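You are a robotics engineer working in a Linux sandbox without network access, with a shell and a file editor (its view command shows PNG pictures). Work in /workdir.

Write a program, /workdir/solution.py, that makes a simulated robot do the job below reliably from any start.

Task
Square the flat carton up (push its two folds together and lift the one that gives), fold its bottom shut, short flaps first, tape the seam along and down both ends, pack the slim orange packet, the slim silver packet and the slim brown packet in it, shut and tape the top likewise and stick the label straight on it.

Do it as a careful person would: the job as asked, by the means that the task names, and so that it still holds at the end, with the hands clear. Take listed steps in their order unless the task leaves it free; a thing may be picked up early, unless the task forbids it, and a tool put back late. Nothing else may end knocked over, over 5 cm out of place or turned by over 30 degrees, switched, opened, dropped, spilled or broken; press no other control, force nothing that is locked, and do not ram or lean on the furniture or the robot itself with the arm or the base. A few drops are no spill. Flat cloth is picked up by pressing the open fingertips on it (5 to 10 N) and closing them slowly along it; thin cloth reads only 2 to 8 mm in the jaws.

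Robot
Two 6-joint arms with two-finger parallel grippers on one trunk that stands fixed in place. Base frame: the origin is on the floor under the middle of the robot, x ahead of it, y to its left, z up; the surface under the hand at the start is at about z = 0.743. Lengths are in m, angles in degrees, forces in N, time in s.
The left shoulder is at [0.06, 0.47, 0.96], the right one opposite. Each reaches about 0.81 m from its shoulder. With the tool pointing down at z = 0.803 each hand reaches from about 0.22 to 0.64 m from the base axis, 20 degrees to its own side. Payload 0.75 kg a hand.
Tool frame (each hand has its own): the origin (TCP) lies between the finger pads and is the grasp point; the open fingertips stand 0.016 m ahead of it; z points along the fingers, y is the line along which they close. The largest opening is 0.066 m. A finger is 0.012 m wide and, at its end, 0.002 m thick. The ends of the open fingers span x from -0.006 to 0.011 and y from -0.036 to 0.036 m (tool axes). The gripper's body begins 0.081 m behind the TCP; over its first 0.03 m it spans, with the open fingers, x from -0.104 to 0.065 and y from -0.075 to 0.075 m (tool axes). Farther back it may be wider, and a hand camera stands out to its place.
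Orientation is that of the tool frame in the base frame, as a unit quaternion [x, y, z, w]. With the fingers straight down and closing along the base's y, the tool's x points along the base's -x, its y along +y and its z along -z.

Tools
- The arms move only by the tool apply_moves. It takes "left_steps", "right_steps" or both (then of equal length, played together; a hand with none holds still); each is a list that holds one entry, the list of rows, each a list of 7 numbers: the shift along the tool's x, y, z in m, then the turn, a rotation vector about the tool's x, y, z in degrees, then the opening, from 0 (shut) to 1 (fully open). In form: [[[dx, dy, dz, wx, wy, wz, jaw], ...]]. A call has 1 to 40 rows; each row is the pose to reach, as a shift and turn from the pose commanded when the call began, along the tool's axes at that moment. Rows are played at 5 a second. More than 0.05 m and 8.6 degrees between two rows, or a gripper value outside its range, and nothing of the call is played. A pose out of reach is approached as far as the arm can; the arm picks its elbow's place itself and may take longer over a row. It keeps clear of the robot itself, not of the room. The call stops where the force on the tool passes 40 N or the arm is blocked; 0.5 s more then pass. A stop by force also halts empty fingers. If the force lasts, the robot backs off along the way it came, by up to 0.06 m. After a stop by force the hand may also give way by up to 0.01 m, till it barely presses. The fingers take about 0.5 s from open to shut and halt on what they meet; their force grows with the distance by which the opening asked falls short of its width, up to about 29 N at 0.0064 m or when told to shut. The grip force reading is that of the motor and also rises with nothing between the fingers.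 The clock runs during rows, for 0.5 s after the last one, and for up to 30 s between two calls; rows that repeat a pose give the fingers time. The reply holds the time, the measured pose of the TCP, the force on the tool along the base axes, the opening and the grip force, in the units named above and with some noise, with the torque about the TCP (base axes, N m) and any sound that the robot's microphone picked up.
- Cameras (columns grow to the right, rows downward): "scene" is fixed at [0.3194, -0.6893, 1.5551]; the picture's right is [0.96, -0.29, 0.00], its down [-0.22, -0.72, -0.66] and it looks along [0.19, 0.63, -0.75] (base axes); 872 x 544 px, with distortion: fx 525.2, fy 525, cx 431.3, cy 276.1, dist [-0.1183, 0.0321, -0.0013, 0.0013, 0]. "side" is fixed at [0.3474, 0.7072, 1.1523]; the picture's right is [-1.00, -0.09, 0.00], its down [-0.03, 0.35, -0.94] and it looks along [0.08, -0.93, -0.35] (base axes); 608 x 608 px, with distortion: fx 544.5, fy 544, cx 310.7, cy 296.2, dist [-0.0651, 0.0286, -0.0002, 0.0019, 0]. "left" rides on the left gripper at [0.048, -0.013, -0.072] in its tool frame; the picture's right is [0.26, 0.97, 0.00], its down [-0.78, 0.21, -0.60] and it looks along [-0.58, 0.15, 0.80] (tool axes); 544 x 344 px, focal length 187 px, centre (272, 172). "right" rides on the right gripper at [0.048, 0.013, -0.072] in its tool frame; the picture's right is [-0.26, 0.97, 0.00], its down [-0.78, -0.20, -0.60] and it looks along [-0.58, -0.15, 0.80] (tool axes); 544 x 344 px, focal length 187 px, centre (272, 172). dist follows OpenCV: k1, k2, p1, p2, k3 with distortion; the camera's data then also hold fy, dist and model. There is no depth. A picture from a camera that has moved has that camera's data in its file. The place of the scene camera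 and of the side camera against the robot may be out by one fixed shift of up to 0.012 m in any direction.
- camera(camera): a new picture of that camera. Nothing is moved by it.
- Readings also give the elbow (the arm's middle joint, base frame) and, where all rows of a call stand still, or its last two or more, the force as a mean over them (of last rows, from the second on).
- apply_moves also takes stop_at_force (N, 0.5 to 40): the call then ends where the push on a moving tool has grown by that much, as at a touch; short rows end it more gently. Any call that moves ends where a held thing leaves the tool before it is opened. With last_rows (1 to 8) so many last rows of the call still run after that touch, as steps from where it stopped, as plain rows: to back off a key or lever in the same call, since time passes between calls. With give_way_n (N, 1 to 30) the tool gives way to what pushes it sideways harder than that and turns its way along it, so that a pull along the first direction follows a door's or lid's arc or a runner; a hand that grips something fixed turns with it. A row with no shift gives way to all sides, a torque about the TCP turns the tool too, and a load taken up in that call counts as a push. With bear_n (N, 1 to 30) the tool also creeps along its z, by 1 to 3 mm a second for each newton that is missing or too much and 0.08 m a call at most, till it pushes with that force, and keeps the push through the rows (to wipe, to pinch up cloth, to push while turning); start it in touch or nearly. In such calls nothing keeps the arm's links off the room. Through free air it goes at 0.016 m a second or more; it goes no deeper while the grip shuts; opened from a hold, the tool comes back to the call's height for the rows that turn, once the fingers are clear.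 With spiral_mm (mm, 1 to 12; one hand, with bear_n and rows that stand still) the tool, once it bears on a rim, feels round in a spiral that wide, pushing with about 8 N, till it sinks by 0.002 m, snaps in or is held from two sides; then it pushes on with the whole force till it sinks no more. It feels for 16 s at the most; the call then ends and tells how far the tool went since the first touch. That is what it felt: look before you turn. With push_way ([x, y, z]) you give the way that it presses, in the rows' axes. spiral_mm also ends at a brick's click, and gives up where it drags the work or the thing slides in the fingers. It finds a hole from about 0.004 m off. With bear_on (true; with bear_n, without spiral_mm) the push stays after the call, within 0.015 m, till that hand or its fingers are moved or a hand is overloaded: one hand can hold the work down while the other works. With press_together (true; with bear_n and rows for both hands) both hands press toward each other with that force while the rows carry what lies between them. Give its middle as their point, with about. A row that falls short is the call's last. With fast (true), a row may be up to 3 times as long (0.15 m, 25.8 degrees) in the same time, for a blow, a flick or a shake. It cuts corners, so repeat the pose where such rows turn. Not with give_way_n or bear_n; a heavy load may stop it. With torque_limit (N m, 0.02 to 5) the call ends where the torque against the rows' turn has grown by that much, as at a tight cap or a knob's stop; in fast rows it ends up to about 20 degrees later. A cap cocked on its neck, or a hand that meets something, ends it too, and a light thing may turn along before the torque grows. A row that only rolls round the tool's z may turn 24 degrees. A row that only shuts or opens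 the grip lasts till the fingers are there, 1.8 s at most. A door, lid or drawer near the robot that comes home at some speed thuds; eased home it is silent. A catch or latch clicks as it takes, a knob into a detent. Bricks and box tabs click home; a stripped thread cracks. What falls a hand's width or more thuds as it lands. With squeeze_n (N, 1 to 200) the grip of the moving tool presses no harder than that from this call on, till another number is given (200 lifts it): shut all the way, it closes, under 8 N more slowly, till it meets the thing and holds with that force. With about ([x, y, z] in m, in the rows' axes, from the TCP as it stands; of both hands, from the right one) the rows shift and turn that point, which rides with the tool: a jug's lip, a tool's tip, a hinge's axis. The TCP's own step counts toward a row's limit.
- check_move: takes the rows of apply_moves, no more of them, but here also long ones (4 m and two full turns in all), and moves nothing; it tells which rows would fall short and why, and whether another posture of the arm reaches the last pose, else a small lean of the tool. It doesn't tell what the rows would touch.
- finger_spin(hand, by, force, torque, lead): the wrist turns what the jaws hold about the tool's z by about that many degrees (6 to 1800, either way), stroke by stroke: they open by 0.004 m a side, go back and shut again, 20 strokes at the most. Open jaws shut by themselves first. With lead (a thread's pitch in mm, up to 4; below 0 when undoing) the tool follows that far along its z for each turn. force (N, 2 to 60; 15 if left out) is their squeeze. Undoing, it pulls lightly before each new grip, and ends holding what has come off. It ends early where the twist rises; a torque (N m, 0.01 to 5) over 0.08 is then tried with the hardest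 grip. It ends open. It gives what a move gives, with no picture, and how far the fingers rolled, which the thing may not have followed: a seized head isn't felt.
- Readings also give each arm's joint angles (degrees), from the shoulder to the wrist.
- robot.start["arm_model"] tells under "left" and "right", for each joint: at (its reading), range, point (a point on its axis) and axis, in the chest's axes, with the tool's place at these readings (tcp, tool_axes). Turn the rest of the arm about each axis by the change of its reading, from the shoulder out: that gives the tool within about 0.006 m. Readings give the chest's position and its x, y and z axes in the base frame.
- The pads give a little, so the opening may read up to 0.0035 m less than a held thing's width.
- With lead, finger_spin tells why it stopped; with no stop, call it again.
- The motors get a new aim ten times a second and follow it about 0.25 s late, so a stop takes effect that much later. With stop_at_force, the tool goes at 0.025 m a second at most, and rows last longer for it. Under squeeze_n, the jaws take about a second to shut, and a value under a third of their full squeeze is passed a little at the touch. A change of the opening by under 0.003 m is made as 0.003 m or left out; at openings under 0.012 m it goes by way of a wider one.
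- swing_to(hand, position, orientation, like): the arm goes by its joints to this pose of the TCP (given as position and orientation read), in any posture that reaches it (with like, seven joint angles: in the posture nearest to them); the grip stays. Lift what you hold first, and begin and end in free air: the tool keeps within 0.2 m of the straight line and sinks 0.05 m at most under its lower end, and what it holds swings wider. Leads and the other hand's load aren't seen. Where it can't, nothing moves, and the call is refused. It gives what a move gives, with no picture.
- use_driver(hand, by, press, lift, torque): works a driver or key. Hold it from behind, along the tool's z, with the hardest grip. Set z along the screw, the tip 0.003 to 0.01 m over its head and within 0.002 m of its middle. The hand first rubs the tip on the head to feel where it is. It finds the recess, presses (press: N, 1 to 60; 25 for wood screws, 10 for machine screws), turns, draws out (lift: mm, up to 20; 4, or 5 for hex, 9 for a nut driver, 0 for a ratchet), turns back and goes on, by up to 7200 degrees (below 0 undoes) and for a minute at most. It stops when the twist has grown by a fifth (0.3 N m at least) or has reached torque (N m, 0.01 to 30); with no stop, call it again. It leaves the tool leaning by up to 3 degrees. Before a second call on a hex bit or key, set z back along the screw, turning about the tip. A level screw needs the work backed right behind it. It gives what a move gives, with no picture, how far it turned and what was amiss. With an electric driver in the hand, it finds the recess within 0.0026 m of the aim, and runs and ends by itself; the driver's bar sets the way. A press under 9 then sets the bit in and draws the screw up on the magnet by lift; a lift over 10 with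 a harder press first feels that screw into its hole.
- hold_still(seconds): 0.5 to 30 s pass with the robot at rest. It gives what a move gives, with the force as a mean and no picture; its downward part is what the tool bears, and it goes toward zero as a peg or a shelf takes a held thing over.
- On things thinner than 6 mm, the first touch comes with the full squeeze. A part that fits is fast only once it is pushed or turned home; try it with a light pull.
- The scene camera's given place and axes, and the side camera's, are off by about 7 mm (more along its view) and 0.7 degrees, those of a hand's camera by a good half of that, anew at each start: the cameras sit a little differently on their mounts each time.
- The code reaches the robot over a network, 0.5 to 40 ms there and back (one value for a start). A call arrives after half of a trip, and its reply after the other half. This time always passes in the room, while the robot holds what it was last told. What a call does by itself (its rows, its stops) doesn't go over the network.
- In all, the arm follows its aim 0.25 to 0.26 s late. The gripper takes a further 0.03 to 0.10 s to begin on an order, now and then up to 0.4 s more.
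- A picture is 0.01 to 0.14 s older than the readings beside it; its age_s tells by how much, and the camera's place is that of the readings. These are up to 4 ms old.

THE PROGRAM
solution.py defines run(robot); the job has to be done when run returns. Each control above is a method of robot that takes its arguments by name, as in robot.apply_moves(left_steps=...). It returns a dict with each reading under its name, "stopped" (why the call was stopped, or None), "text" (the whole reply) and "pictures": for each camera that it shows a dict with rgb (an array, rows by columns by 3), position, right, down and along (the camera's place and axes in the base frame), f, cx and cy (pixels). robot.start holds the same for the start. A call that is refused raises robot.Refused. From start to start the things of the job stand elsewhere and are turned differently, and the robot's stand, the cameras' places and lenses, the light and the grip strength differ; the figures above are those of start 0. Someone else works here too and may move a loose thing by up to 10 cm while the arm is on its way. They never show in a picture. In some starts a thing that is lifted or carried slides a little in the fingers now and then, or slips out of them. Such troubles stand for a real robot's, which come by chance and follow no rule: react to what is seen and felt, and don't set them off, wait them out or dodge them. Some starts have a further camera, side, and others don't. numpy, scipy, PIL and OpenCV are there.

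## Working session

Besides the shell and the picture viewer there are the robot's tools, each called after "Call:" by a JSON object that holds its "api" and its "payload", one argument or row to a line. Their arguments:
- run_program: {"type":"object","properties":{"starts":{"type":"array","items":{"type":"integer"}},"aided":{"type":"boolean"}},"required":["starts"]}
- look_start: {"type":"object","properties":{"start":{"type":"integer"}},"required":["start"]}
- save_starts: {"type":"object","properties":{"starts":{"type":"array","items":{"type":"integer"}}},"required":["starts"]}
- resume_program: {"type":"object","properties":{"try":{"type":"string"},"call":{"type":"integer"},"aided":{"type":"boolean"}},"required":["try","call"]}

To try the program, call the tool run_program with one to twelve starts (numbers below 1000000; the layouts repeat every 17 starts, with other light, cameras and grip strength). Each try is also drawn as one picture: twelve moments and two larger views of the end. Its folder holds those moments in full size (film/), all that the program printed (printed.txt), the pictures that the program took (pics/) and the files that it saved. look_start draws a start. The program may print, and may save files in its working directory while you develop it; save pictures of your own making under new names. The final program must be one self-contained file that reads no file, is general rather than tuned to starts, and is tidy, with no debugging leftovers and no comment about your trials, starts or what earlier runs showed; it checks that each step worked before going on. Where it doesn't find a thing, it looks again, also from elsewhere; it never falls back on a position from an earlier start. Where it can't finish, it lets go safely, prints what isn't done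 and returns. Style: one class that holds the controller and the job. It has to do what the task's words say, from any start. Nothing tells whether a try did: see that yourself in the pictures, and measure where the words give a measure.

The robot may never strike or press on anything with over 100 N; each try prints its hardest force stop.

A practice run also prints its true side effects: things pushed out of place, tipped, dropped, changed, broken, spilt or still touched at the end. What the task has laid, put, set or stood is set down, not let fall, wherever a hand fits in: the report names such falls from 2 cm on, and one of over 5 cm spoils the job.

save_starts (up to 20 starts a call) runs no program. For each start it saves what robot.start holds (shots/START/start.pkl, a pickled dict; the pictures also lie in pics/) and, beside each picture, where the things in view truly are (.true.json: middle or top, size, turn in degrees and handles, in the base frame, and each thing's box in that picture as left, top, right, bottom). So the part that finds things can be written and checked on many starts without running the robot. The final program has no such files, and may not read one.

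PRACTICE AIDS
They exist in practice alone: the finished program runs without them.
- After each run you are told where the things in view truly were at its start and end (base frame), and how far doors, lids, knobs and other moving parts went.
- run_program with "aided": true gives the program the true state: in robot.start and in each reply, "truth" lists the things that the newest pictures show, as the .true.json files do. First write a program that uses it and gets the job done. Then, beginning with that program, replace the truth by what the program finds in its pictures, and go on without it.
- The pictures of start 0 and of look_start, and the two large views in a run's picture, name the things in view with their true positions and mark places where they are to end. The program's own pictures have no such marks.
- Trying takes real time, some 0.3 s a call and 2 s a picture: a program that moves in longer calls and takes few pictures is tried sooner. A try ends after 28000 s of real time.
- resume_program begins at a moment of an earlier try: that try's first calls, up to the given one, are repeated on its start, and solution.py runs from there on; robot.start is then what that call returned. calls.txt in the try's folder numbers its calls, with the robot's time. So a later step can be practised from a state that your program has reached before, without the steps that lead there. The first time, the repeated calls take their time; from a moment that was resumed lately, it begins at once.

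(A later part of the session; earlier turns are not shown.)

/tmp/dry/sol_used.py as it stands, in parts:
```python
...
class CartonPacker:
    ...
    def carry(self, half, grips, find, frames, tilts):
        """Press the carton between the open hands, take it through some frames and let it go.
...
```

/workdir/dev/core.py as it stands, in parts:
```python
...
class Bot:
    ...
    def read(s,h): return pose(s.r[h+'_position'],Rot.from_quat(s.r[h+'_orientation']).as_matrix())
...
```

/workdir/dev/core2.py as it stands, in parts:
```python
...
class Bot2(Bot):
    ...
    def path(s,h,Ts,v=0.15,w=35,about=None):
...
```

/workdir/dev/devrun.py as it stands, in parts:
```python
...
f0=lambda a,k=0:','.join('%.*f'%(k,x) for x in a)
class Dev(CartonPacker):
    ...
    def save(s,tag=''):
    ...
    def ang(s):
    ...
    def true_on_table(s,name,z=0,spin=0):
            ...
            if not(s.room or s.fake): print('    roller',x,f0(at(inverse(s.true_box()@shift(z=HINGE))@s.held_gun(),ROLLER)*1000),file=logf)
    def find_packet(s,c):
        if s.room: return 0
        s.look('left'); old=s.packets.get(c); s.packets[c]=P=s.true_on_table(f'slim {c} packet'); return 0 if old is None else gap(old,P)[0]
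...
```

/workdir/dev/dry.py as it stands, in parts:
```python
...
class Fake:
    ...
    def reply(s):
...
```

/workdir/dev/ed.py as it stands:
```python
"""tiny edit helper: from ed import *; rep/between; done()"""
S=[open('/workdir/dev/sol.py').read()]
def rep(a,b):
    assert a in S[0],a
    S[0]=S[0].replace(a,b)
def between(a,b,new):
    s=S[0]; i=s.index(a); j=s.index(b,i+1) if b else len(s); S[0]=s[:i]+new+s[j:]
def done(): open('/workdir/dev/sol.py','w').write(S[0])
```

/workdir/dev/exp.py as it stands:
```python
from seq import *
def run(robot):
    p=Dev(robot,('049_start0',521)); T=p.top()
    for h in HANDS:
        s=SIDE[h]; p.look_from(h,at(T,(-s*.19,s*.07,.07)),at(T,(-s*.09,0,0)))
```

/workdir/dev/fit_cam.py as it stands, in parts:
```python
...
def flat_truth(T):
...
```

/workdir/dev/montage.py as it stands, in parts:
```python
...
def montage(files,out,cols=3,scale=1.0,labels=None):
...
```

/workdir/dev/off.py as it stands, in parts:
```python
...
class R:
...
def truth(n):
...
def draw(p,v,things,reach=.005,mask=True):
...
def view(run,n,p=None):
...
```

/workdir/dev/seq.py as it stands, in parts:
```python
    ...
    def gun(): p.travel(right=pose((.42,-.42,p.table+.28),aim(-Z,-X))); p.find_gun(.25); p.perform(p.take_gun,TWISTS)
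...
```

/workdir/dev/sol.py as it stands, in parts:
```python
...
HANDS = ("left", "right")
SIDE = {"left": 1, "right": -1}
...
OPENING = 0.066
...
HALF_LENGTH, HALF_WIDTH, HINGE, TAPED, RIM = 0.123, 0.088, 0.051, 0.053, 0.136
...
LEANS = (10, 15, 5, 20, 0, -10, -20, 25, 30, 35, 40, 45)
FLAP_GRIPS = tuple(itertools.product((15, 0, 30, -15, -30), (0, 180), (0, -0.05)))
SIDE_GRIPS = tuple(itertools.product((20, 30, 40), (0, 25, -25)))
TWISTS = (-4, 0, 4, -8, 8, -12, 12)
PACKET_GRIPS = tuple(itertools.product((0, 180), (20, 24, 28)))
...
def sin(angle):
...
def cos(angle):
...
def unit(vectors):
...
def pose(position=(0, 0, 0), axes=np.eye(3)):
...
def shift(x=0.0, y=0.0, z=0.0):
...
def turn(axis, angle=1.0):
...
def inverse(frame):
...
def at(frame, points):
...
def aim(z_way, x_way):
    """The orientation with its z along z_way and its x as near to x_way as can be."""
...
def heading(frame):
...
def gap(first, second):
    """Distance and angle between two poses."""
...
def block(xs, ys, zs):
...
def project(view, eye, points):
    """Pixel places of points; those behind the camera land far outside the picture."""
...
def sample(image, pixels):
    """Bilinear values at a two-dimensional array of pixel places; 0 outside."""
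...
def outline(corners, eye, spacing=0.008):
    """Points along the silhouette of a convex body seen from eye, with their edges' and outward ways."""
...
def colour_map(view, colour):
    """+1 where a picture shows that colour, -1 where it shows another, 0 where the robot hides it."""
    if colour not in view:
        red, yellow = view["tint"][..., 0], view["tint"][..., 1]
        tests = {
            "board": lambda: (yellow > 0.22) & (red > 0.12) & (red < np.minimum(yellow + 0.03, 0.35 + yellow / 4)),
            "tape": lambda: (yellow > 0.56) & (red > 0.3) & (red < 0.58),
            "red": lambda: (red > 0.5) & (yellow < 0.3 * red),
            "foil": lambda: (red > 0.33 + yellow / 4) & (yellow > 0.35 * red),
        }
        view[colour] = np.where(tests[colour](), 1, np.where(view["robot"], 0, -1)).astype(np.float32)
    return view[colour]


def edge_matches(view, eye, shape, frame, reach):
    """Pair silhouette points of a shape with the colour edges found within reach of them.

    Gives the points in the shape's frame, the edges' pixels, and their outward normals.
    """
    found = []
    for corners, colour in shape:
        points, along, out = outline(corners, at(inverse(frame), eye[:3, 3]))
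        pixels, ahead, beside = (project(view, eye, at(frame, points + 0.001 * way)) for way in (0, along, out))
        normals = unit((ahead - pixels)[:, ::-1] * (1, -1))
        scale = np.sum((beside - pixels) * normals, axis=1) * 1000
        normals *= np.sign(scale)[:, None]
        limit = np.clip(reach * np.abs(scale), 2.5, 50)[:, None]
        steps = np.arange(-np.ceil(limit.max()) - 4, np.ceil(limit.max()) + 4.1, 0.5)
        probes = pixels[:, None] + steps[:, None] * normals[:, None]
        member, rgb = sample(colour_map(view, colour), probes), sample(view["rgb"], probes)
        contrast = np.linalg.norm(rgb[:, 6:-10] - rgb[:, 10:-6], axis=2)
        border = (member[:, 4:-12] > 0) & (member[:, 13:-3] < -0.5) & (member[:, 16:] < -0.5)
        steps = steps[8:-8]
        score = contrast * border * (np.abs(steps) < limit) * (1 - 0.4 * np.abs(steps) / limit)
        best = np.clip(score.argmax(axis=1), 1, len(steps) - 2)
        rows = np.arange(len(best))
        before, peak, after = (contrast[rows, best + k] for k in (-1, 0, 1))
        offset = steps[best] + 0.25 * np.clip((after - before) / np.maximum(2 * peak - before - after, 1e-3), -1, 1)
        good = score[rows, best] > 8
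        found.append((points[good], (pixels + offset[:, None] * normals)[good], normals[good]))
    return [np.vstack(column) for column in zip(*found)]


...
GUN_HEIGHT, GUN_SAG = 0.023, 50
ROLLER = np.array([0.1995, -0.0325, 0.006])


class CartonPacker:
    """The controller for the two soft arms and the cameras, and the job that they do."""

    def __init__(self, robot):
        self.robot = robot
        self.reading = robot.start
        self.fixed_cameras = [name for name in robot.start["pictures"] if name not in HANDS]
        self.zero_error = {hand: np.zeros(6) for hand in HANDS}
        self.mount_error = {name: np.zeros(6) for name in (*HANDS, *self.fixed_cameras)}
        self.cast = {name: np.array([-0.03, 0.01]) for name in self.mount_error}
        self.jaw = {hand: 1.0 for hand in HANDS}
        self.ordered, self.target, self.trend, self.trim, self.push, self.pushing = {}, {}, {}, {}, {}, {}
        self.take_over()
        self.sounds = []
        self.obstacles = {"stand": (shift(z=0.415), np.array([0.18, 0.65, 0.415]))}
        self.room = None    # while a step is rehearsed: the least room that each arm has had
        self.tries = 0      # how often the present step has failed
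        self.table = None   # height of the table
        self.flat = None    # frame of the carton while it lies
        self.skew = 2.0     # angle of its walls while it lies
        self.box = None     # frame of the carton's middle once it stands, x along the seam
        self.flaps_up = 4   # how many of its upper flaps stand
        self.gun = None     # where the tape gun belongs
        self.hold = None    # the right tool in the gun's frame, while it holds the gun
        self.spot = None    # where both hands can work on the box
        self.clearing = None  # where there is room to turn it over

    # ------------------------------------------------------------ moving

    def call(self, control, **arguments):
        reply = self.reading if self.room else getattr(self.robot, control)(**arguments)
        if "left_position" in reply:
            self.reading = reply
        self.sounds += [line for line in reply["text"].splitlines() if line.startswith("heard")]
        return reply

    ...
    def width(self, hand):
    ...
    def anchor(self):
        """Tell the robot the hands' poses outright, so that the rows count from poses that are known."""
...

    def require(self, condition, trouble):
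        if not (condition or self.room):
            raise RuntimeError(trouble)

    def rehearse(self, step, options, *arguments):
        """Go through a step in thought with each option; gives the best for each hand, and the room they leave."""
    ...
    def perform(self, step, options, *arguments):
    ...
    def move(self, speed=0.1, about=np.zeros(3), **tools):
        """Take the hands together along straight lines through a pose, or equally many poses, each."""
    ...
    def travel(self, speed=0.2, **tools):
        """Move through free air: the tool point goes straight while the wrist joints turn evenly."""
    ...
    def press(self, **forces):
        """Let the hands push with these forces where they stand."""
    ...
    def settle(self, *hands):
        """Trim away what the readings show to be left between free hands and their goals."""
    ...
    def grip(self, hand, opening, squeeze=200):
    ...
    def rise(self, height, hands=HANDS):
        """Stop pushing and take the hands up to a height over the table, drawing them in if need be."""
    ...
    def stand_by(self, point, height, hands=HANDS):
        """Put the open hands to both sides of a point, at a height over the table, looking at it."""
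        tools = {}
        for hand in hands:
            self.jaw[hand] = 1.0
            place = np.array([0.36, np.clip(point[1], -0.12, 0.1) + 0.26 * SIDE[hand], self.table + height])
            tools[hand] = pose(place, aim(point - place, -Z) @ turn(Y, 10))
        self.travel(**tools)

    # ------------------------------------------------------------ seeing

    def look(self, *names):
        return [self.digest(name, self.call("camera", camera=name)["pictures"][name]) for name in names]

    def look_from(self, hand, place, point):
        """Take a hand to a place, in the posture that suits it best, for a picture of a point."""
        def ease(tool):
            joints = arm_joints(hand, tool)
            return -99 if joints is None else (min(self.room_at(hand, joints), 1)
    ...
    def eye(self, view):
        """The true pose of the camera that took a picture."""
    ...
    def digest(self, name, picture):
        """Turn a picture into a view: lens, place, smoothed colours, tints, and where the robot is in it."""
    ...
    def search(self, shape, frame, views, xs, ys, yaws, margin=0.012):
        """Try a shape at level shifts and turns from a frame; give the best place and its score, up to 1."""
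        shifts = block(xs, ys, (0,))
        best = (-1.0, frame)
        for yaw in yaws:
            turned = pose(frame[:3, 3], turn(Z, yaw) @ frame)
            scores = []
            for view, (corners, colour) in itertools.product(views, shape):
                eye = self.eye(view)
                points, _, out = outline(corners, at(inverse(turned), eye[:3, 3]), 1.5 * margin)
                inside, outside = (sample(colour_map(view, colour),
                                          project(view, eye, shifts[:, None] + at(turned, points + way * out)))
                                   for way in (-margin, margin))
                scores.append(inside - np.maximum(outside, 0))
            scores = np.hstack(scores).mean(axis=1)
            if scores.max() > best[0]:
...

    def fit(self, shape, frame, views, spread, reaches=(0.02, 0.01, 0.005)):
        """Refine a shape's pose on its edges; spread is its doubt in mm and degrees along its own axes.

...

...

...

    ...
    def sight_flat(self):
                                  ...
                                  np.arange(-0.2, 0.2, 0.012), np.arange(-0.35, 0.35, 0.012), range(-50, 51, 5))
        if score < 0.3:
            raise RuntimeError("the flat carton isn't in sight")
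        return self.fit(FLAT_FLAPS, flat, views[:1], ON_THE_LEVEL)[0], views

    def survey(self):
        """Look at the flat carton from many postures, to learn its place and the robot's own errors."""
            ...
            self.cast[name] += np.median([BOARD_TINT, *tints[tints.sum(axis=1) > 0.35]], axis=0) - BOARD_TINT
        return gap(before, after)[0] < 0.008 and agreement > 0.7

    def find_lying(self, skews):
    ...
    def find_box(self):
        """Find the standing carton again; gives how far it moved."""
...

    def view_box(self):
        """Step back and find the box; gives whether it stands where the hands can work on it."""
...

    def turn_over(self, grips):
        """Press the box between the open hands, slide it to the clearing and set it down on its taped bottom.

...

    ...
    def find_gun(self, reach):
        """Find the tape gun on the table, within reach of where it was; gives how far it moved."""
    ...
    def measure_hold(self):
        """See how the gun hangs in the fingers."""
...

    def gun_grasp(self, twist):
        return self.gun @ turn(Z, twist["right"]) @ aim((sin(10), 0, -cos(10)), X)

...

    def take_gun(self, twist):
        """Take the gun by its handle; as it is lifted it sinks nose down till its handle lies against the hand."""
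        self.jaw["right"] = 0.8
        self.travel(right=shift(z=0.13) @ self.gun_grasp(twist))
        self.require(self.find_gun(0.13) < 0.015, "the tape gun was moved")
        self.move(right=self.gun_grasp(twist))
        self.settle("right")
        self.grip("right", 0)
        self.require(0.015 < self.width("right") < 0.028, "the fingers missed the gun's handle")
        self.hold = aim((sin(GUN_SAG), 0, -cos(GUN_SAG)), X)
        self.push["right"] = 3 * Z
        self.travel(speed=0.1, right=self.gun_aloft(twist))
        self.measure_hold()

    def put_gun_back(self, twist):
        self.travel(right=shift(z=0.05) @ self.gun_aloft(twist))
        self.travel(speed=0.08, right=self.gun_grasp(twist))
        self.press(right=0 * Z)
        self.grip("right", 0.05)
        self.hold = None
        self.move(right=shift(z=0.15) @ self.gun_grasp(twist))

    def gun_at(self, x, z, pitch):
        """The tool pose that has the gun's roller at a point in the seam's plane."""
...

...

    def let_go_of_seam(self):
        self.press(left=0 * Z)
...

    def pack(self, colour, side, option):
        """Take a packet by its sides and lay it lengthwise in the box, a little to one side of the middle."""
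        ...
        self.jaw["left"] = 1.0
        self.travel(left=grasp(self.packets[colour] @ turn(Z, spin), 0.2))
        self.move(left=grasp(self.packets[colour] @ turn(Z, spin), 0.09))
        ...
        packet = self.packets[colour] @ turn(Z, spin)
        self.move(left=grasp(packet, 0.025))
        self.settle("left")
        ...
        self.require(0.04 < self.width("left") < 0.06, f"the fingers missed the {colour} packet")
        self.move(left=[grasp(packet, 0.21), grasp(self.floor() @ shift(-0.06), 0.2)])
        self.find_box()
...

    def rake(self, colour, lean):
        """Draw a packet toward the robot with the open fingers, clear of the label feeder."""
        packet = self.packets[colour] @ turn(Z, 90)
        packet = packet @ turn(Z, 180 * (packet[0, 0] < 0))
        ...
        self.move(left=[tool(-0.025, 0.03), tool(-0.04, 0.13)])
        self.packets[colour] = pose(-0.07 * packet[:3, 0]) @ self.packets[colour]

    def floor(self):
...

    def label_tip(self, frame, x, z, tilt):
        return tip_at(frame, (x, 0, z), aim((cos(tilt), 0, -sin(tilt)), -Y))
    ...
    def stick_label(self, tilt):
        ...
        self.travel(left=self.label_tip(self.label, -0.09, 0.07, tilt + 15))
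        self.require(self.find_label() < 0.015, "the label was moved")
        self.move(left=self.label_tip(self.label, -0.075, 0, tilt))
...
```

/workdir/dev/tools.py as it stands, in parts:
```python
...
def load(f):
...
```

```bash
cd /workdir/dev; cat > /tmp/c.py <<'EOF'
import sys; sys.path.insert(0,'/workdir/dev')
from off import *
for c in('orange','brown'):
  print(c)
  for cam in('left','scene','side'):
    out=[]
    for n in range(17):
        r=R(n); p=CartonPacker(r)
        if cam not in r.start['pictures']: continue
        v=p.digest(cam,r.start['pictures'][cam]); t=truth(n).get(f'slim {c} packet')
        u=project(v,p.eye(v),at(pose(t['centre'],turn(Z,t['yaw'])),block(np.arange(-.08,.08,.003),np.arange(-.04,.04,.003),(0,)))[None])
        ti=sample(v['tint'],u)[0]; g=sample(v['rgb'],u)[0]; m=sample(colour_map(v,'foil'),u)[0]>0.9
        if m.sum()>300: out.append([*np.percentile(ti[m,0],(10,50,90)),*np.percentile(ti[m,1],(10,50,90)),*np.percentile(g[m,0],(10,50,90))])
    out=np.array(out); print(' ',cam,len(out),'min',out.min(0).round(2),'\n        max',out.max(0).round(2))
for n in (524,527):
    p,v=view('050_start0',n); st=pickle.load(open('/workdir/runs/049_start0/state_521.pkl','rb')); T=st['box']@shift(z=HINGE)
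    P=np.array([(-.123,0,z) for z in(-.04,-.02,-.006)]+[(x,0,.002) for x in(-.11,-.08,0,.08,.11)]+[(.123,0,z) for z in(-.006,-.02,-.04)])
    for y in(.014,.042): print(n,y,sample(v['tint'],project(v,p.eye(v),at(T,P+y*Y)[None]))[0].T.round(2).tolist())
EOF
python /tmp/c.py | sed -E 's/([0-9]\.[0-9]{2})[0-9]+/\1/g'
```

```text
orange
  left 5 min [  0.56   0.71   0.79   0.5    0.98   1.34 120.28 177.   232.75] 
        max [  0.65   0.79   0.83   0.75   1.29   1.46 170.54 220.87 251.44]
  scene 11 min [ 0.59  0.73  0.76  0.56  1.03  1.21 69.58 75.69 93.61] 
        max [  0.7    0.83   0.9    0.92   1.33   1.47 115.79 180.16 233.96]
  side 16 min [  0.5    0.56   0.69   0.33   0.4    0.83  62.17  75.74 123.58] 
        max [  0.71   0.84   0.87   0.8    1.25   1.43 123.13 164.73 187.04]
brown
  left 16 min [ 0.45  0.48  0.51  0.24  0.28  0.32 44.14 50.88 73.09] 
        max [  0.58   0.67   0.73   0.5    0.65   0.72  80.78  96.96 158.02]
  scene 16 min [ 0.47  0.52  0.58  0.32  0.4   0.47 20.2  22.83 31.36] 
        max [ 0.57  0.66  0.71  0.46  0.55  0.61 52.19 67.38 93.85]
  side 14 min [ 0.4   0.44  0.55  0.16  0.23  0.45 29.39 50.6  71.12] 
        max [  0.5    0.57   0.67   0.4    0.5    0.62  49.05  82.88 151.87]
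524 0.01 [[0.46, 0.46, 0.47, 0.39, 0.37, 0.35, 0.34, 0.31, 0.3, 0.22, 0.21], [0.83, 0.85, 0.88, 0.75, 0.69, 0.61, 0.56, 0.5, 0.46, 0.32, 0.32]]
524 0.04 [[0.24, 0.23, 0.25, 0.23, 0.22, 0.21, 0.22, 0.22, 0.22, 0.22, 0.19], [0.31, 0.31, 0.33, 0.32, 0.32, 0.32, 0.32, 0.32, 0.31, 0.31, 0.29]]
527 0.01 [[0.03, 0.04, 0.04, 0.06, 0.05, 0.28, 0.37, 0.37, 0.28, 0.28, 0.37], [0.02, 0.02, 0.03, 0.05, 0.09, 0.45, 0.73, 0.75, 0.39, 0.4, 0.54]]
527 0.04 [[0.04, 0.1, 0.17, 0.18, 0.18, 0.18, 0.2, 0.2, 0.27, 0.27, 0.28], [0.02, 0.2, 0.26, 0.27, 0.3, 0.3, 0.31, 0.31, 0.39, 0.4, 0.4]]
```

```bash
cd /workdir/dev; cat > /tmp/e.py <<'EOF'
import sys; sys.path.insert(0,'/workdir/dev')
from ed import *
between('        red, yellow = view["tint"]','        view[colour] = np.where','''        red, yellow, light = view["tint"][..., 0], view["tint"][..., 1], view["rgb"][..., 0]
        foil, grey = (red > 0.33 + yellow / 4) & (yellow > 0.35 * red), np.maximum(red, yellow) < 0.2
        tests = {
            "board": lambda: (yellow > 0.22) & (red > 0.12) & (red < np.minimum(yellow + 0.03, 0.35 + yellow / 4)),
            "tape": lambda: (yellow > 0.56) & (red > 0.3) & (red < 0.58),
            "red": lambda: (red > 0.5) & (yellow < 0.3 * red),
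            "orange": lambda: foil & ((yellow > 0.8) | (light > 170)),
            "brown": lambda: foil & (yellow < 0.8) & (light < 170),
            "silver": lambda: grey & ~view["robot"],
            "white": lambda: grey & (light > 125),
        }
''')
rep('''def edge_matches(''','''def likeness(view, colour, inside, outside, beyond):
    """How much, up to 1, pixel places look like the two sides of a thing's edge and the ground beyond."""
    member = sample(colour_map(view, colour), inside)
    if colour in ("board", "tape", "red"):
        return member - np.maximum(sample(colour_map(view, colour), outside), 0)
    shades = [sample(view["shade"], places) for places in (inside, outside, beyond)]
    edge, ground = np.abs(np.diff(shades, axis=0)).max(axis=3)
    return member * np.clip((edge - ground) / 0.3, 0, 1) * (np.min(shades, axis=(0, 3)) > 2)


def edge_matches(''')
between('                inside, outside = (sample(colour_map','            scores = np.hstack','''                scores.append(likeness(view, colour, *(
                    project(view, eye, shifts[:, None] + at(turned, points + way * margin * out)) for way in (-1, 1, 3))))
''')
rep('''        return view

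    def search(self, shape, frame, views, xs, ys, yaws, margin=0.012):''','''        view["shade"] = np.log(rgb + 8) * ~(view["robot"] & (rgb[..., 1] < 70))[..., None]
        return view

    def search(self, shape, frame, views, xs, ys, yaws, margin=0.012):''')
rep('outline(corners, at(inverse(turned), eye[:3, 3]), 1.5 * margin)','outline(corners, at(inverse(turned), eye[:3, 3]), 0.006 + margin)')
rep('''    def fit(self''','''    def pinpoint(self, shape, frame, views, reach, yaws):
        """Search for a small thing within reach of a frame, and then ever more finely."""
        shifts = np.arange(-reach, reach, 0.006)
        frame, score = self.search(shape, frame, views, shifts, shifts, yaws, 0.005)
        for step, margin in ((0.002, 0.004), (0.001, 0.002)):
            steps = np.arange(-3, 4) * step
            frame, finer = self.search(shape, frame, views, steps, steps, 800 * steps, margin)
            score = max(score, finer)
        return frame, score

    def fit(self''')
rep('''ROLLER = np.array([0.1995, -0.0325, 0.006])
''','''ROLLER = np.array([0.1995, -0.0325, 0.006])

# A packet's frame lies under its middle, the label's in its middle with the free end toward -x.
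PACKET = block((-0.067, 0.067), (-0.026, 0.026), (0.004, 0.019))
LABEL = [(block((-0.057, 0.057), (-0.038, 0.038), (0,)), "white")]
''')
done()
EOF
python /tmp/e.py; cat > tp.py <<'EOF'
import sys,re; sys.path.insert(0,'/workdir/dev')
from off import *
ims=[]; seen=set()
for d in sorted(glob.glob('/workdir/runs/0[34]*'),reverse=True):
    run=d.split('/')[-1]; s=run.split('start')[1]
    try: L=[int(l.split()[0]) for l in open(d+'/log.txt') if re.match(r'\d+\s+look',l)]
    except: continue
    st=glob.glob(d+'/state_[67]?.pkl')
    if not L or not st or s in seen: continue
    seen.add(s); st=pickle.load(open(st[0],'rb')); p,v=view(run,L[0]); _,w=view(run,L[1],p); T=v['truth']; things=[]; out=[]; t0=time.time()
    for c in('orange','silver','brown','label'):
        t=T[f'slim {c} packet' if c!='label' else c]; sh=[(PACKET,c)] if c!='label' else LABEL; z=.075*(c=='label')
        G=pose([*np.add(t['centre'],st['offset'])[:2],st['table']+z],turn(Z,t['yaw']+90*(c=='label')))
        F,sc=p.pinpoint(sh,shift(.43+2*z,.24,st['table']+z),[v,w],.24,range(-90,90,8) if not z else range(-56,57,8)); E=inverse(G)@F; things.append((sh,F))
        out.append('%s %.2f (%.0f %.0f %.0f)'%(c[0],sc,*E[:2,3]*1000,(heading(E)+90)%180-90))
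    print(run,*out,round(time.time()-t0),sep=' | '); ims.append(draw(p,v,things,1e-4,False))
montage(ims,'/workdir/v/m.png',3,0.95)
EOF
OMP_NUM_THREADS=1 python tp.py
```

```text
044_start2 | o 0.22 (-0 -4 0) | s 0.31 (-40 -292 -28) | b 0.24 (1 -5 0) | l 0.67 (5 -1 -1) | 14
044_start10 | o 0.19 (60 11 5) | s 0.53 (3 -8 1) | b 0.39 (-2 1 1) | l 0.55 (-4 4 1) | 13
044_start0 | o 0.13 (63 -4 1) | s 0.42 (-10 -3 -1) | b 0.36 (1 3 -0) | l 0.68 (1 0 0) | 13
```

View /workdir/v/m.png

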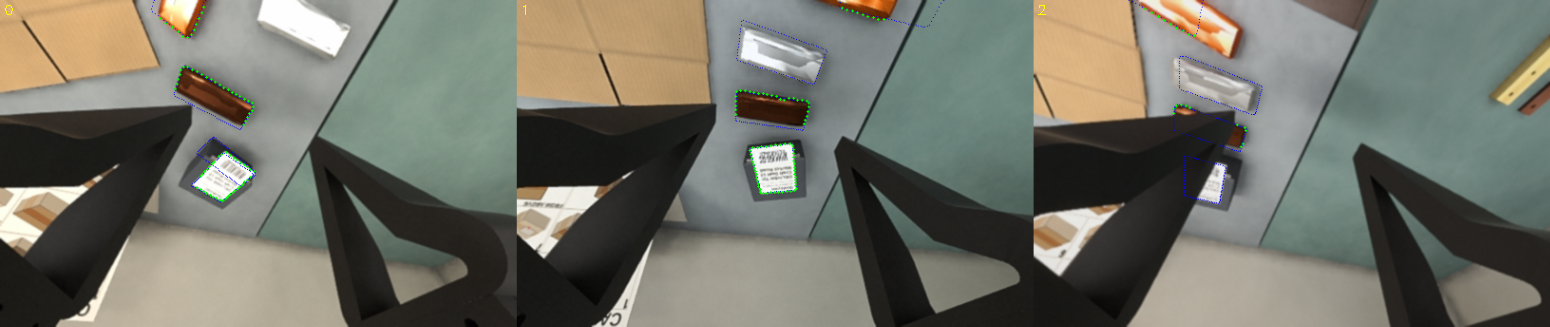

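```bash
cd /workdir/dev; cp sol.py sol_050.py; cat > /tmp/e.py <<'EOF'
import sys; sys.path.insert(0,'/workdir/dev')
from ed import *
between('        self.room = None ','    # ------------------------------------------------------------ moving','''        self.room = None        # while a step is rehearsed: the least room that each arm has had
        self.tries = 0          # how often the present step has failed
        self.way_back = {}      # for a hand that has lifted something: the poses by which it is set down again
        self.table = None       # height of the table
        self.flat = None        # frame of the carton while it lies
        self.skew = 2.0         # angle of its walls while it lies
        self.box = None         # frame of the carton's middle once it stands, x along the seam
        self.flaps_up = 4       # how many of its upper flaps stand
        self.spot = None        # where both hands can work on the box
        self.clearing = None    # where there is room to turn it over
        self.gun = None         # where the tape gun lies
        self.hold = None        # the right tool in the gun's frame, while it holds the gun
        self.packet = None      # where the packet lies that is to go in next
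        self.label = None       # where the label lies on its feeder

''')
rep('''        self.sounds = []
''','')
rep('''        self.sounds += [line for line in reply["text"].splitlines() if line.startswith("heard")]
''','')
rep('''    # ------------------------------------------------------------ seeing
''','''    def set_down(self, hand):
        """Put what a hand has lifted back where it was taken from."""
        aloft, grasp = self.way_back[hand]
        self.travel(**{hand: shift(z=0.03) @ aloft})
        self.travel(speed=0.08, **{hand: grasp})
        self.press(**{hand: 0 * Z})
        self.grip(hand, min(self.width(hand) + 0.03, OPENING))
        del self.way_back[hand]
        self.move(**{hand: shift(z=0.15) @ grasp})

    def recover(self):
        """After a mishap: let go, draw back, and put back what the hands carry."""
        laden = [hand for hand in self.way_back if self.jaw[hand] == 0 and self.width(hand) > 0.012]
        if "right" not in laden:
            self.grip("right", max(self.width("right"), 0.015))
        self.rise(0.27)
        self.anchor()
        for hand in laden:
            self.set_down(hand)

    # ------------------------------------------------------------ seeing
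''')
rep('''        return gap(before, after)[0] < 0.008 and agreement > 0.7
''','''        self.require(gap(before, after)[0] < 0.008 and agreement > 0.7, "the pictures of the carton disagree")
''')
rep('''        if score < 0.3:
            raise RuntimeError("the flat carton isn't in sight")
''','''        self.require(score > 0.3, "the flat carton isn't in sight")
''')
between('    def view_box','    def turn_over','''    def view_box(self, hands=HANDS):
        """Step back and find the box."""
        height = self.box[2, 3] - self.table + RIM + 0.05
        self.rise(height, hands)
        self.stand_by(self.box[:3, 3], height, hands)
        self.find_box()

    def ready_box(self):
        """Have the box where both hands can work on it."""
        self.view_box()
        if self.flaps_up and (np.linalg.norm((self.box - self.spot)[:2, 3]) > 0.018 or gap(self.box, self.spot)[1] > 5):
            self.perform(self.place_box, FLAP_GRIPS)
            self.view_box()

''')
between('    def gun_grasp','    def gun_at','''    def take_gun(self, twist):
        """Take the gun by its handle; as it is lifted it sinks nose down till its handle lies against the hand."""
        def grasp():
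            return self.gun @ turn(Z, twist["right"]) @ aim((sin(10), 0, -cos(10)), X)

        self.jaw["right"] = 0.8
        self.travel(right=shift(z=0.15) @ grasp())
        self.require(self.find_gun(0.13) < 0.015, "the tape gun was moved")
        self.move(right=grasp())
        self.settle("right")
        self.grip("right", 0)
        self.require(0.015 < self.width("right") < 0.028, "the fingers missed the gun's handle")
        aloft = pose((0.42, -0.42, self.table + 0.33), aim(-Z, grasp()[:3, 0]))
        self.way_back.setdefault("right", (aloft, grasp()))
        self.hold = aim((sin(GUN_SAG), 0, -cos(GUN_SAG)), X)
        self.push["right"] = 3 * Z
        self.travel(speed=0.1, right=aloft)
        self.measure_hold()

''')
between('    def let_go_of_seam','    def pack(','''    def tape_marks(self, top, views):
        """For points up the near wall, along the seam and down the far wall: whether a view shows tape there."""
        faces = [(block((end * HALF_LENGTH,), (0,), np.arange(-0.03, -0.002, 0.006))[::-end], end * X) for end in (-1, 1)]
        faces.insert(1, (block(np.linspace(-0.114, 0.114, 39), (0,), (0.002,)), Z))
        marks = []
        for points, normal in faces:
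            marks.append(np.zeros(len(points), bool))
            for view, side in itertools.product(views, (-1, 1)):
                eye = self.eye(view)
                on, beside = sample(view["tint"], project(view, eye, at(top, [points + side * y * Y for y in (0.01, 0.042)])))
                facing = unit(at(inverse(top), eye[:3, 3]) - points) @ normal > 0.25
                marks[-1] |= facing & (on[:, 1] > np.maximum(beside[:, 1] + 0.07, 0.45))
        return np.hstack(marks)

    def check_tape(self):
        """Look at the seam from beyond both its ends."""
        views, top = self.look("scene"), self.top()
        for hand, side in SIDE.items():
            views += self.look_from(hand, at(top, (-side * 0.2, side * 0.07, 0.085)), at(top, (-side * 0.09, 0, 0)))
        marks = self.tape_marks(top, views)
        self.require(np.all(marks[:-1] | marks[1:]), "the tape has a gap")

    # ------------------------------------------------------------ the packets

    def view_goods(self):
        """Pictures of the left part of the table, where the packets and the label feeder are."""
        aside = (0, 0.06, -0.05)[self.tries % 3]
        views = self.look_from("left", np.array([0.43, 0.3 + aside, self.table + 0.28]), (0.5, 0.25, self.table))
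        views += self.look_from("left", np.array([0.33, 0.25 + aside, self.table + 0.3]), (0.36, 0.22, self.table))
        return views + self.look("scene")

    def find_packet(self, colour, views, reach, yaws):
        """Find a packet on the table, within reach of where it is thought to be; gives how far off that was."""
        feeder, half = self.obstacles["feeder"]
        for view in views:
            corners = project(view, self.eye(view), at(feeder, block(*zip(-half, half))))
            if np.abs(corners).max() < 5000:
                cv2.fillConvexPoly(colour_map(view, colour), cv2.convexHull(corners.astype(np.int32)), 0)
        known = self.packet
        self.packet, score = self.pinpoint([(PACKET, colour)], known, views, reach, yaws)
        self.require(score > 0.2, f"the {colour} packet isn't in sight")
        return gap(known, self.packet)[0]

''')
between('        self.travel(left=grasp(self.packets[colour] @ turn(Z, spin), 0.2))','        self.move(left=grasp(packet, 0.025))','''        self.travel(left=grasp(self.packet @ turn(Z, spin), 0.2))
        self.move(left=grasp(self.packet @ turn(Z, spin), 0.1))
        self.require(self.room or self.find_packet(colour, self.look("left"), 0.1, range(-16, 17, 8)) < 0.02,
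                     f"the {colour} packet was moved")
        packet = self.packet @ turn(Z, spin)
''')
rep('''        self.move(left=[grasp(packet, 0.21), grasp''','''        self.way_back["left"] = (grasp(packet, 0.2), grasp(packet, 0.003))
        self.move(left=[grasp(packet, 0.21), grasp''')
rep('def rake(self, colour, lean):','def rake(self, lean):')
rep('packet = self.packets[colour] @ turn(Z, 90)','packet = self.packet @ turn(Z, 90)')
rep('''        self.packets[colour] = pose(-0.07 * packet[:3, 0]) @ self.packets[colour]
''','')
rep('''    def label_tip(self''','''    def find_label(self, views, reach):
        """Find the label on its feeder, within reach of where it is thought to be; gives how far off that was."""
        known = self.label
        frame, score = self.pinpoint(LABEL, pose(known[:3, 3]), views, reach, range(-60, 61, 8))
        self.require(score > 0.3, "the label isn't in sight")
        self.label = frame
        self.obstacles["feeder"] = (frame @ shift(0.015, 0, -LABEL_HEIGHT / 2), np.array([0.072, 0.06, 0.04]))
        return gap(known, frame)[0]

    def label_tip(self''')
rep('self.require(self.find_label() < 0.015, "the label was moved")','self.require(self.room or self.find_label(self.look("left", "scene"), 0.1) < 0.015, "the label was moved")')
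rep('''LABEL = [(block((-0.057, 0.057), (-0.038, 0.038), (0,)), "white")]
''','''LABEL = [(block((-0.057, 0.057), (-0.038, 0.038), (0,)), "white")]
LABEL_HEIGHT = 0.075
''')
S[0]+='''
    # ------------------------------------------------------------ the job

    def get_bearings(self):
        self.survey()
        self.gun = pose((0.45, -0.45, self.table + GUN_HEIGHT), turn(Z, 10))
        self.label = shift(0.55, 0.25, self.table + LABEL_HEIGHT)

    def find_feeder(self):
        self.find_label(self.view_goods(), 0.26)

    def open_carton(self):
        if self.tries and self.check_lying() > 15:
            return
        self.perform(self.open_up, LEANS)
        self.require(self.check_lying() > 15, "the carton stays flat")

    def square_carton(self):
        if self.tries:
            self.open_carton()
        self.perform(self.square_up, LEANS)
        self.require(self.check_lying() > 78, "the carton isn't square")

    def stand_carton(self):
        if self.tries:
            self.check_lying()
        self.perform(self.stand_up, FLAP_GRIPS)

    def seal(self):
        """Shut the upper flaps, short ones first, and tape the seam."""
        self.ready_box()
        if self.flaps_up:
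            self.perform(self.fold_short_flaps, (0, 5, 10, -5, 15))
            self.ready_box()
        self.perform(self.fold_long_flaps, (0, 10, -10, 20))
        self.view_box(["right"])
        self.look_from("right", np.array([0.4, -0.42 + 0.06 * (self.tries % 3), self.table + 0.28]), self.gun[:3, 3])
        self.find_gun(0.25)
        self.perform(self.take_gun, TWISTS)
        self.perform(self.tape_seam, (12, 16, 20, 24))
        self.set_down("right")
        self.press(left=0 * Z)
        self.view_box()
        self.check_tape()

    def right_box(self):
        self.view_box()
        self.perform(self.turn_over, SIDE_GRIPS)

    def pack_packet(self, colour, side):
        self.ready_box()
        for _ in range(3):
            self.packet = shift(0.42, 0.24, self.table)
            self.find_packet(colour, self.view_goods(), 0.24, range(-90, 90, 9))
            if self.rehearse(self.pack, PACKET_GRIPS, colour, side)[1] > 0.1:
                break
            self.perform(self.rake, (25, 35, 15))
        self.perform(self.pack, PACKET_GRIPS, colour, side)

    def make_room(self, side):
        self.view_box()
        self.perform(self.shove, (0, 180), side)

    def label_box(self):
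        self.view_box()
        self.find_feeder()
        self.perform(self.stick_label, (20, 25, 30))
        self.view_box()

    def steps(self):
        return [("find the carton", self.get_bearings), ("find the label", self.find_feeder),
                ("open the carton", self.open_carton), ("square it up", self.square_carton),
                ("stand it up", self.stand_carton), ("shut and tape the bottom", self.seal),
                ("turn the box over", self.right_box),
                ("pack the orange packet", self.pack_packet, "orange", 1), ("push it aside", self.make_room, 1),
                ("pack the silver packet", self.pack_packet, "silver", -1), ("push it aside", self.make_room, -1),
                ("pack the brown packet", self.pack_packet, "brown", 0),
                ("shut and tape the top", self.seal), ("stick the label on", self.label_box)]

    def succeeds(self, name, step, *arguments):
        try:
            step(*arguments)
        except (RuntimeError, self.robot.Refused) as trouble:
            print(f"Couldn't {name}: {trouble}")
            return False
        return True

    def achieve(self, *step):
        """Try a step, and again after each mishap; gives whether it was done in the end."""
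        for self.tries in range(5):
            if self.succeeds(*step):
                return True
            any(self.succeeds("draw back", self.recover) for _ in range(3))
        return False

    def work(self):
        steps = self.steps()
        while steps and self.achieve(*steps[0]):
            steps.pop(0)
        print("Not done: " + "; ".join(step[0] for step in steps) if steps else "The parcel is finished.")


def run(robot):
    CartonPacker(robot).work()
'''
done()
s=open('/workdir/dev/devrun.py').read(); i=s.index('    def find_packet'); j=s.index('    def require')
s=s[:i]+'''    cheat=True
    def find_packet(s,c,views,reach,yaws):
        G=s.true_on_table(f'slim {c} packet'); old=s.packet
        if s.fake: s.packet=G; return 0
        s.best=-1
        try: d=CartonPacker.find_packet(s,c,views,reach,yaws)
        except RuntimeError:
            if not s.cheat: print('  packet',c,'not seen %.2f'%s.best); raise
        E=inverse(G)@s.packet; print('  packet',c,s.n,'err',f0(E[:2,3]*1000),'%.0f'%((heading(E)+90)%180-90),'score %.2f'%s.best)
        if s.cheat: s.packet=min(G,G@turn(Z,180),key=lambda P:gap(P,old)[1])
        return gap(old,s.packet)[0]
    def rake(s,*a):
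        CartonPacker.rake(s,*a)
        if s.fake and not s.room:
            t=min([t for t in s.T.values() if 'packet' in t['name']],key=lambda t:np.linalg.norm(t['centre']-s.packet[:3,3])); t['centre'][:2]=(s.packet[:3,3]-.07*s.packet[:3,1]*np.sign(s.packet[0,1]))[:2]
    def find_label(s,views,reach):
        G=s.true_on_table('label',.075,90); s.best=-1
        if s.fake: s.pinpoint=lambda *a:(G,1)
        d=CartonPacker.find_label(s,views,reach); E=inverse(G)@s.label; print('  label',s.n,'err',f0(E[:2,3]*1000),'%.1f'%heading(E),'score %.2f'%s.best); return d
    def tape_marks(s,top,views):
        m=CartonPacker.tape_marks(s,top,views)|s.fake; print('  tape',s.n,''.join('.#'[int(x)] for x in m)); return m
    def check_lying(s):
        r=CartonPacker.check_lying(s)
        if s.fake:
            s.skew=26 if s.skew<10 else 86
            if s.skew>80: s.flat=s.flat@shift(.047)
        return s.skew
    def succeeds(s,name,step,*a):
        def g(*a):
            try: step(*a)
            except Exception as e: print('!!',s.n,[f'{f.name}:{f.lineno}' for f in traceback.extract_tb(e.__traceback__) if f.filename.endswith('sol.py') and f.name not in('perform','require','play')],s.ang()); raise
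        if s.fake: step(*a); return True
        return CartonPacker.succeeds(s,name,g,*a)
    def go(s,first=0,last=99):
        if s.fake and not first:
            from fit_cam import flat_truth
            F=flat_truth(s.T); s.sight_flat=lambda:(F,[]); s.adjust=lambda *a:(F,1); s.cast={}; s.offset=np.zeros(3)
        if s.fake: s.look=lambda *a:[]
        for k,step in list(enumerate(s.steps()))[first:last+1]:
            if not s.achieve(*step): print('GAVE UP',k); return
            s.save(f'{k}:{step[1].__name__}')
'''+s[j:]
open('/workdir/dev/devrun.py','w').write(s)
EOF
python /tmp/e.py; rm seq.py; echo "from devrun import *
def run(robot): Dev(robot).go()" > exp.py; OMP_NUM_THREADS=1 python dry.py 0 7 12 | sed -E 's/\[\([^]]*\)\]//g' | cut -c1-330
```

```text
0 | the right hand can't get there['achieve:1295', 'seal:1248', 'check_tape:1075'] | 369; 7 | ok | 832 | pack brown 0  l@1115 obst room -0.3 1.0
12 | the right hand can't get there['achieve:1295', 'seal:1248', 'check_tape:1075'] | 363; 
seal r finger-handle 1245 - 0:-10 7:-6 12:-6
set_down r finger-handle 536 - 0:-4 7:-4 12:-4
open_carton l finger-packet 1219 - 7:1
open_up l finger-packet 770 - 7:1
square_carton l finger-packet 1225 - 7:1
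```

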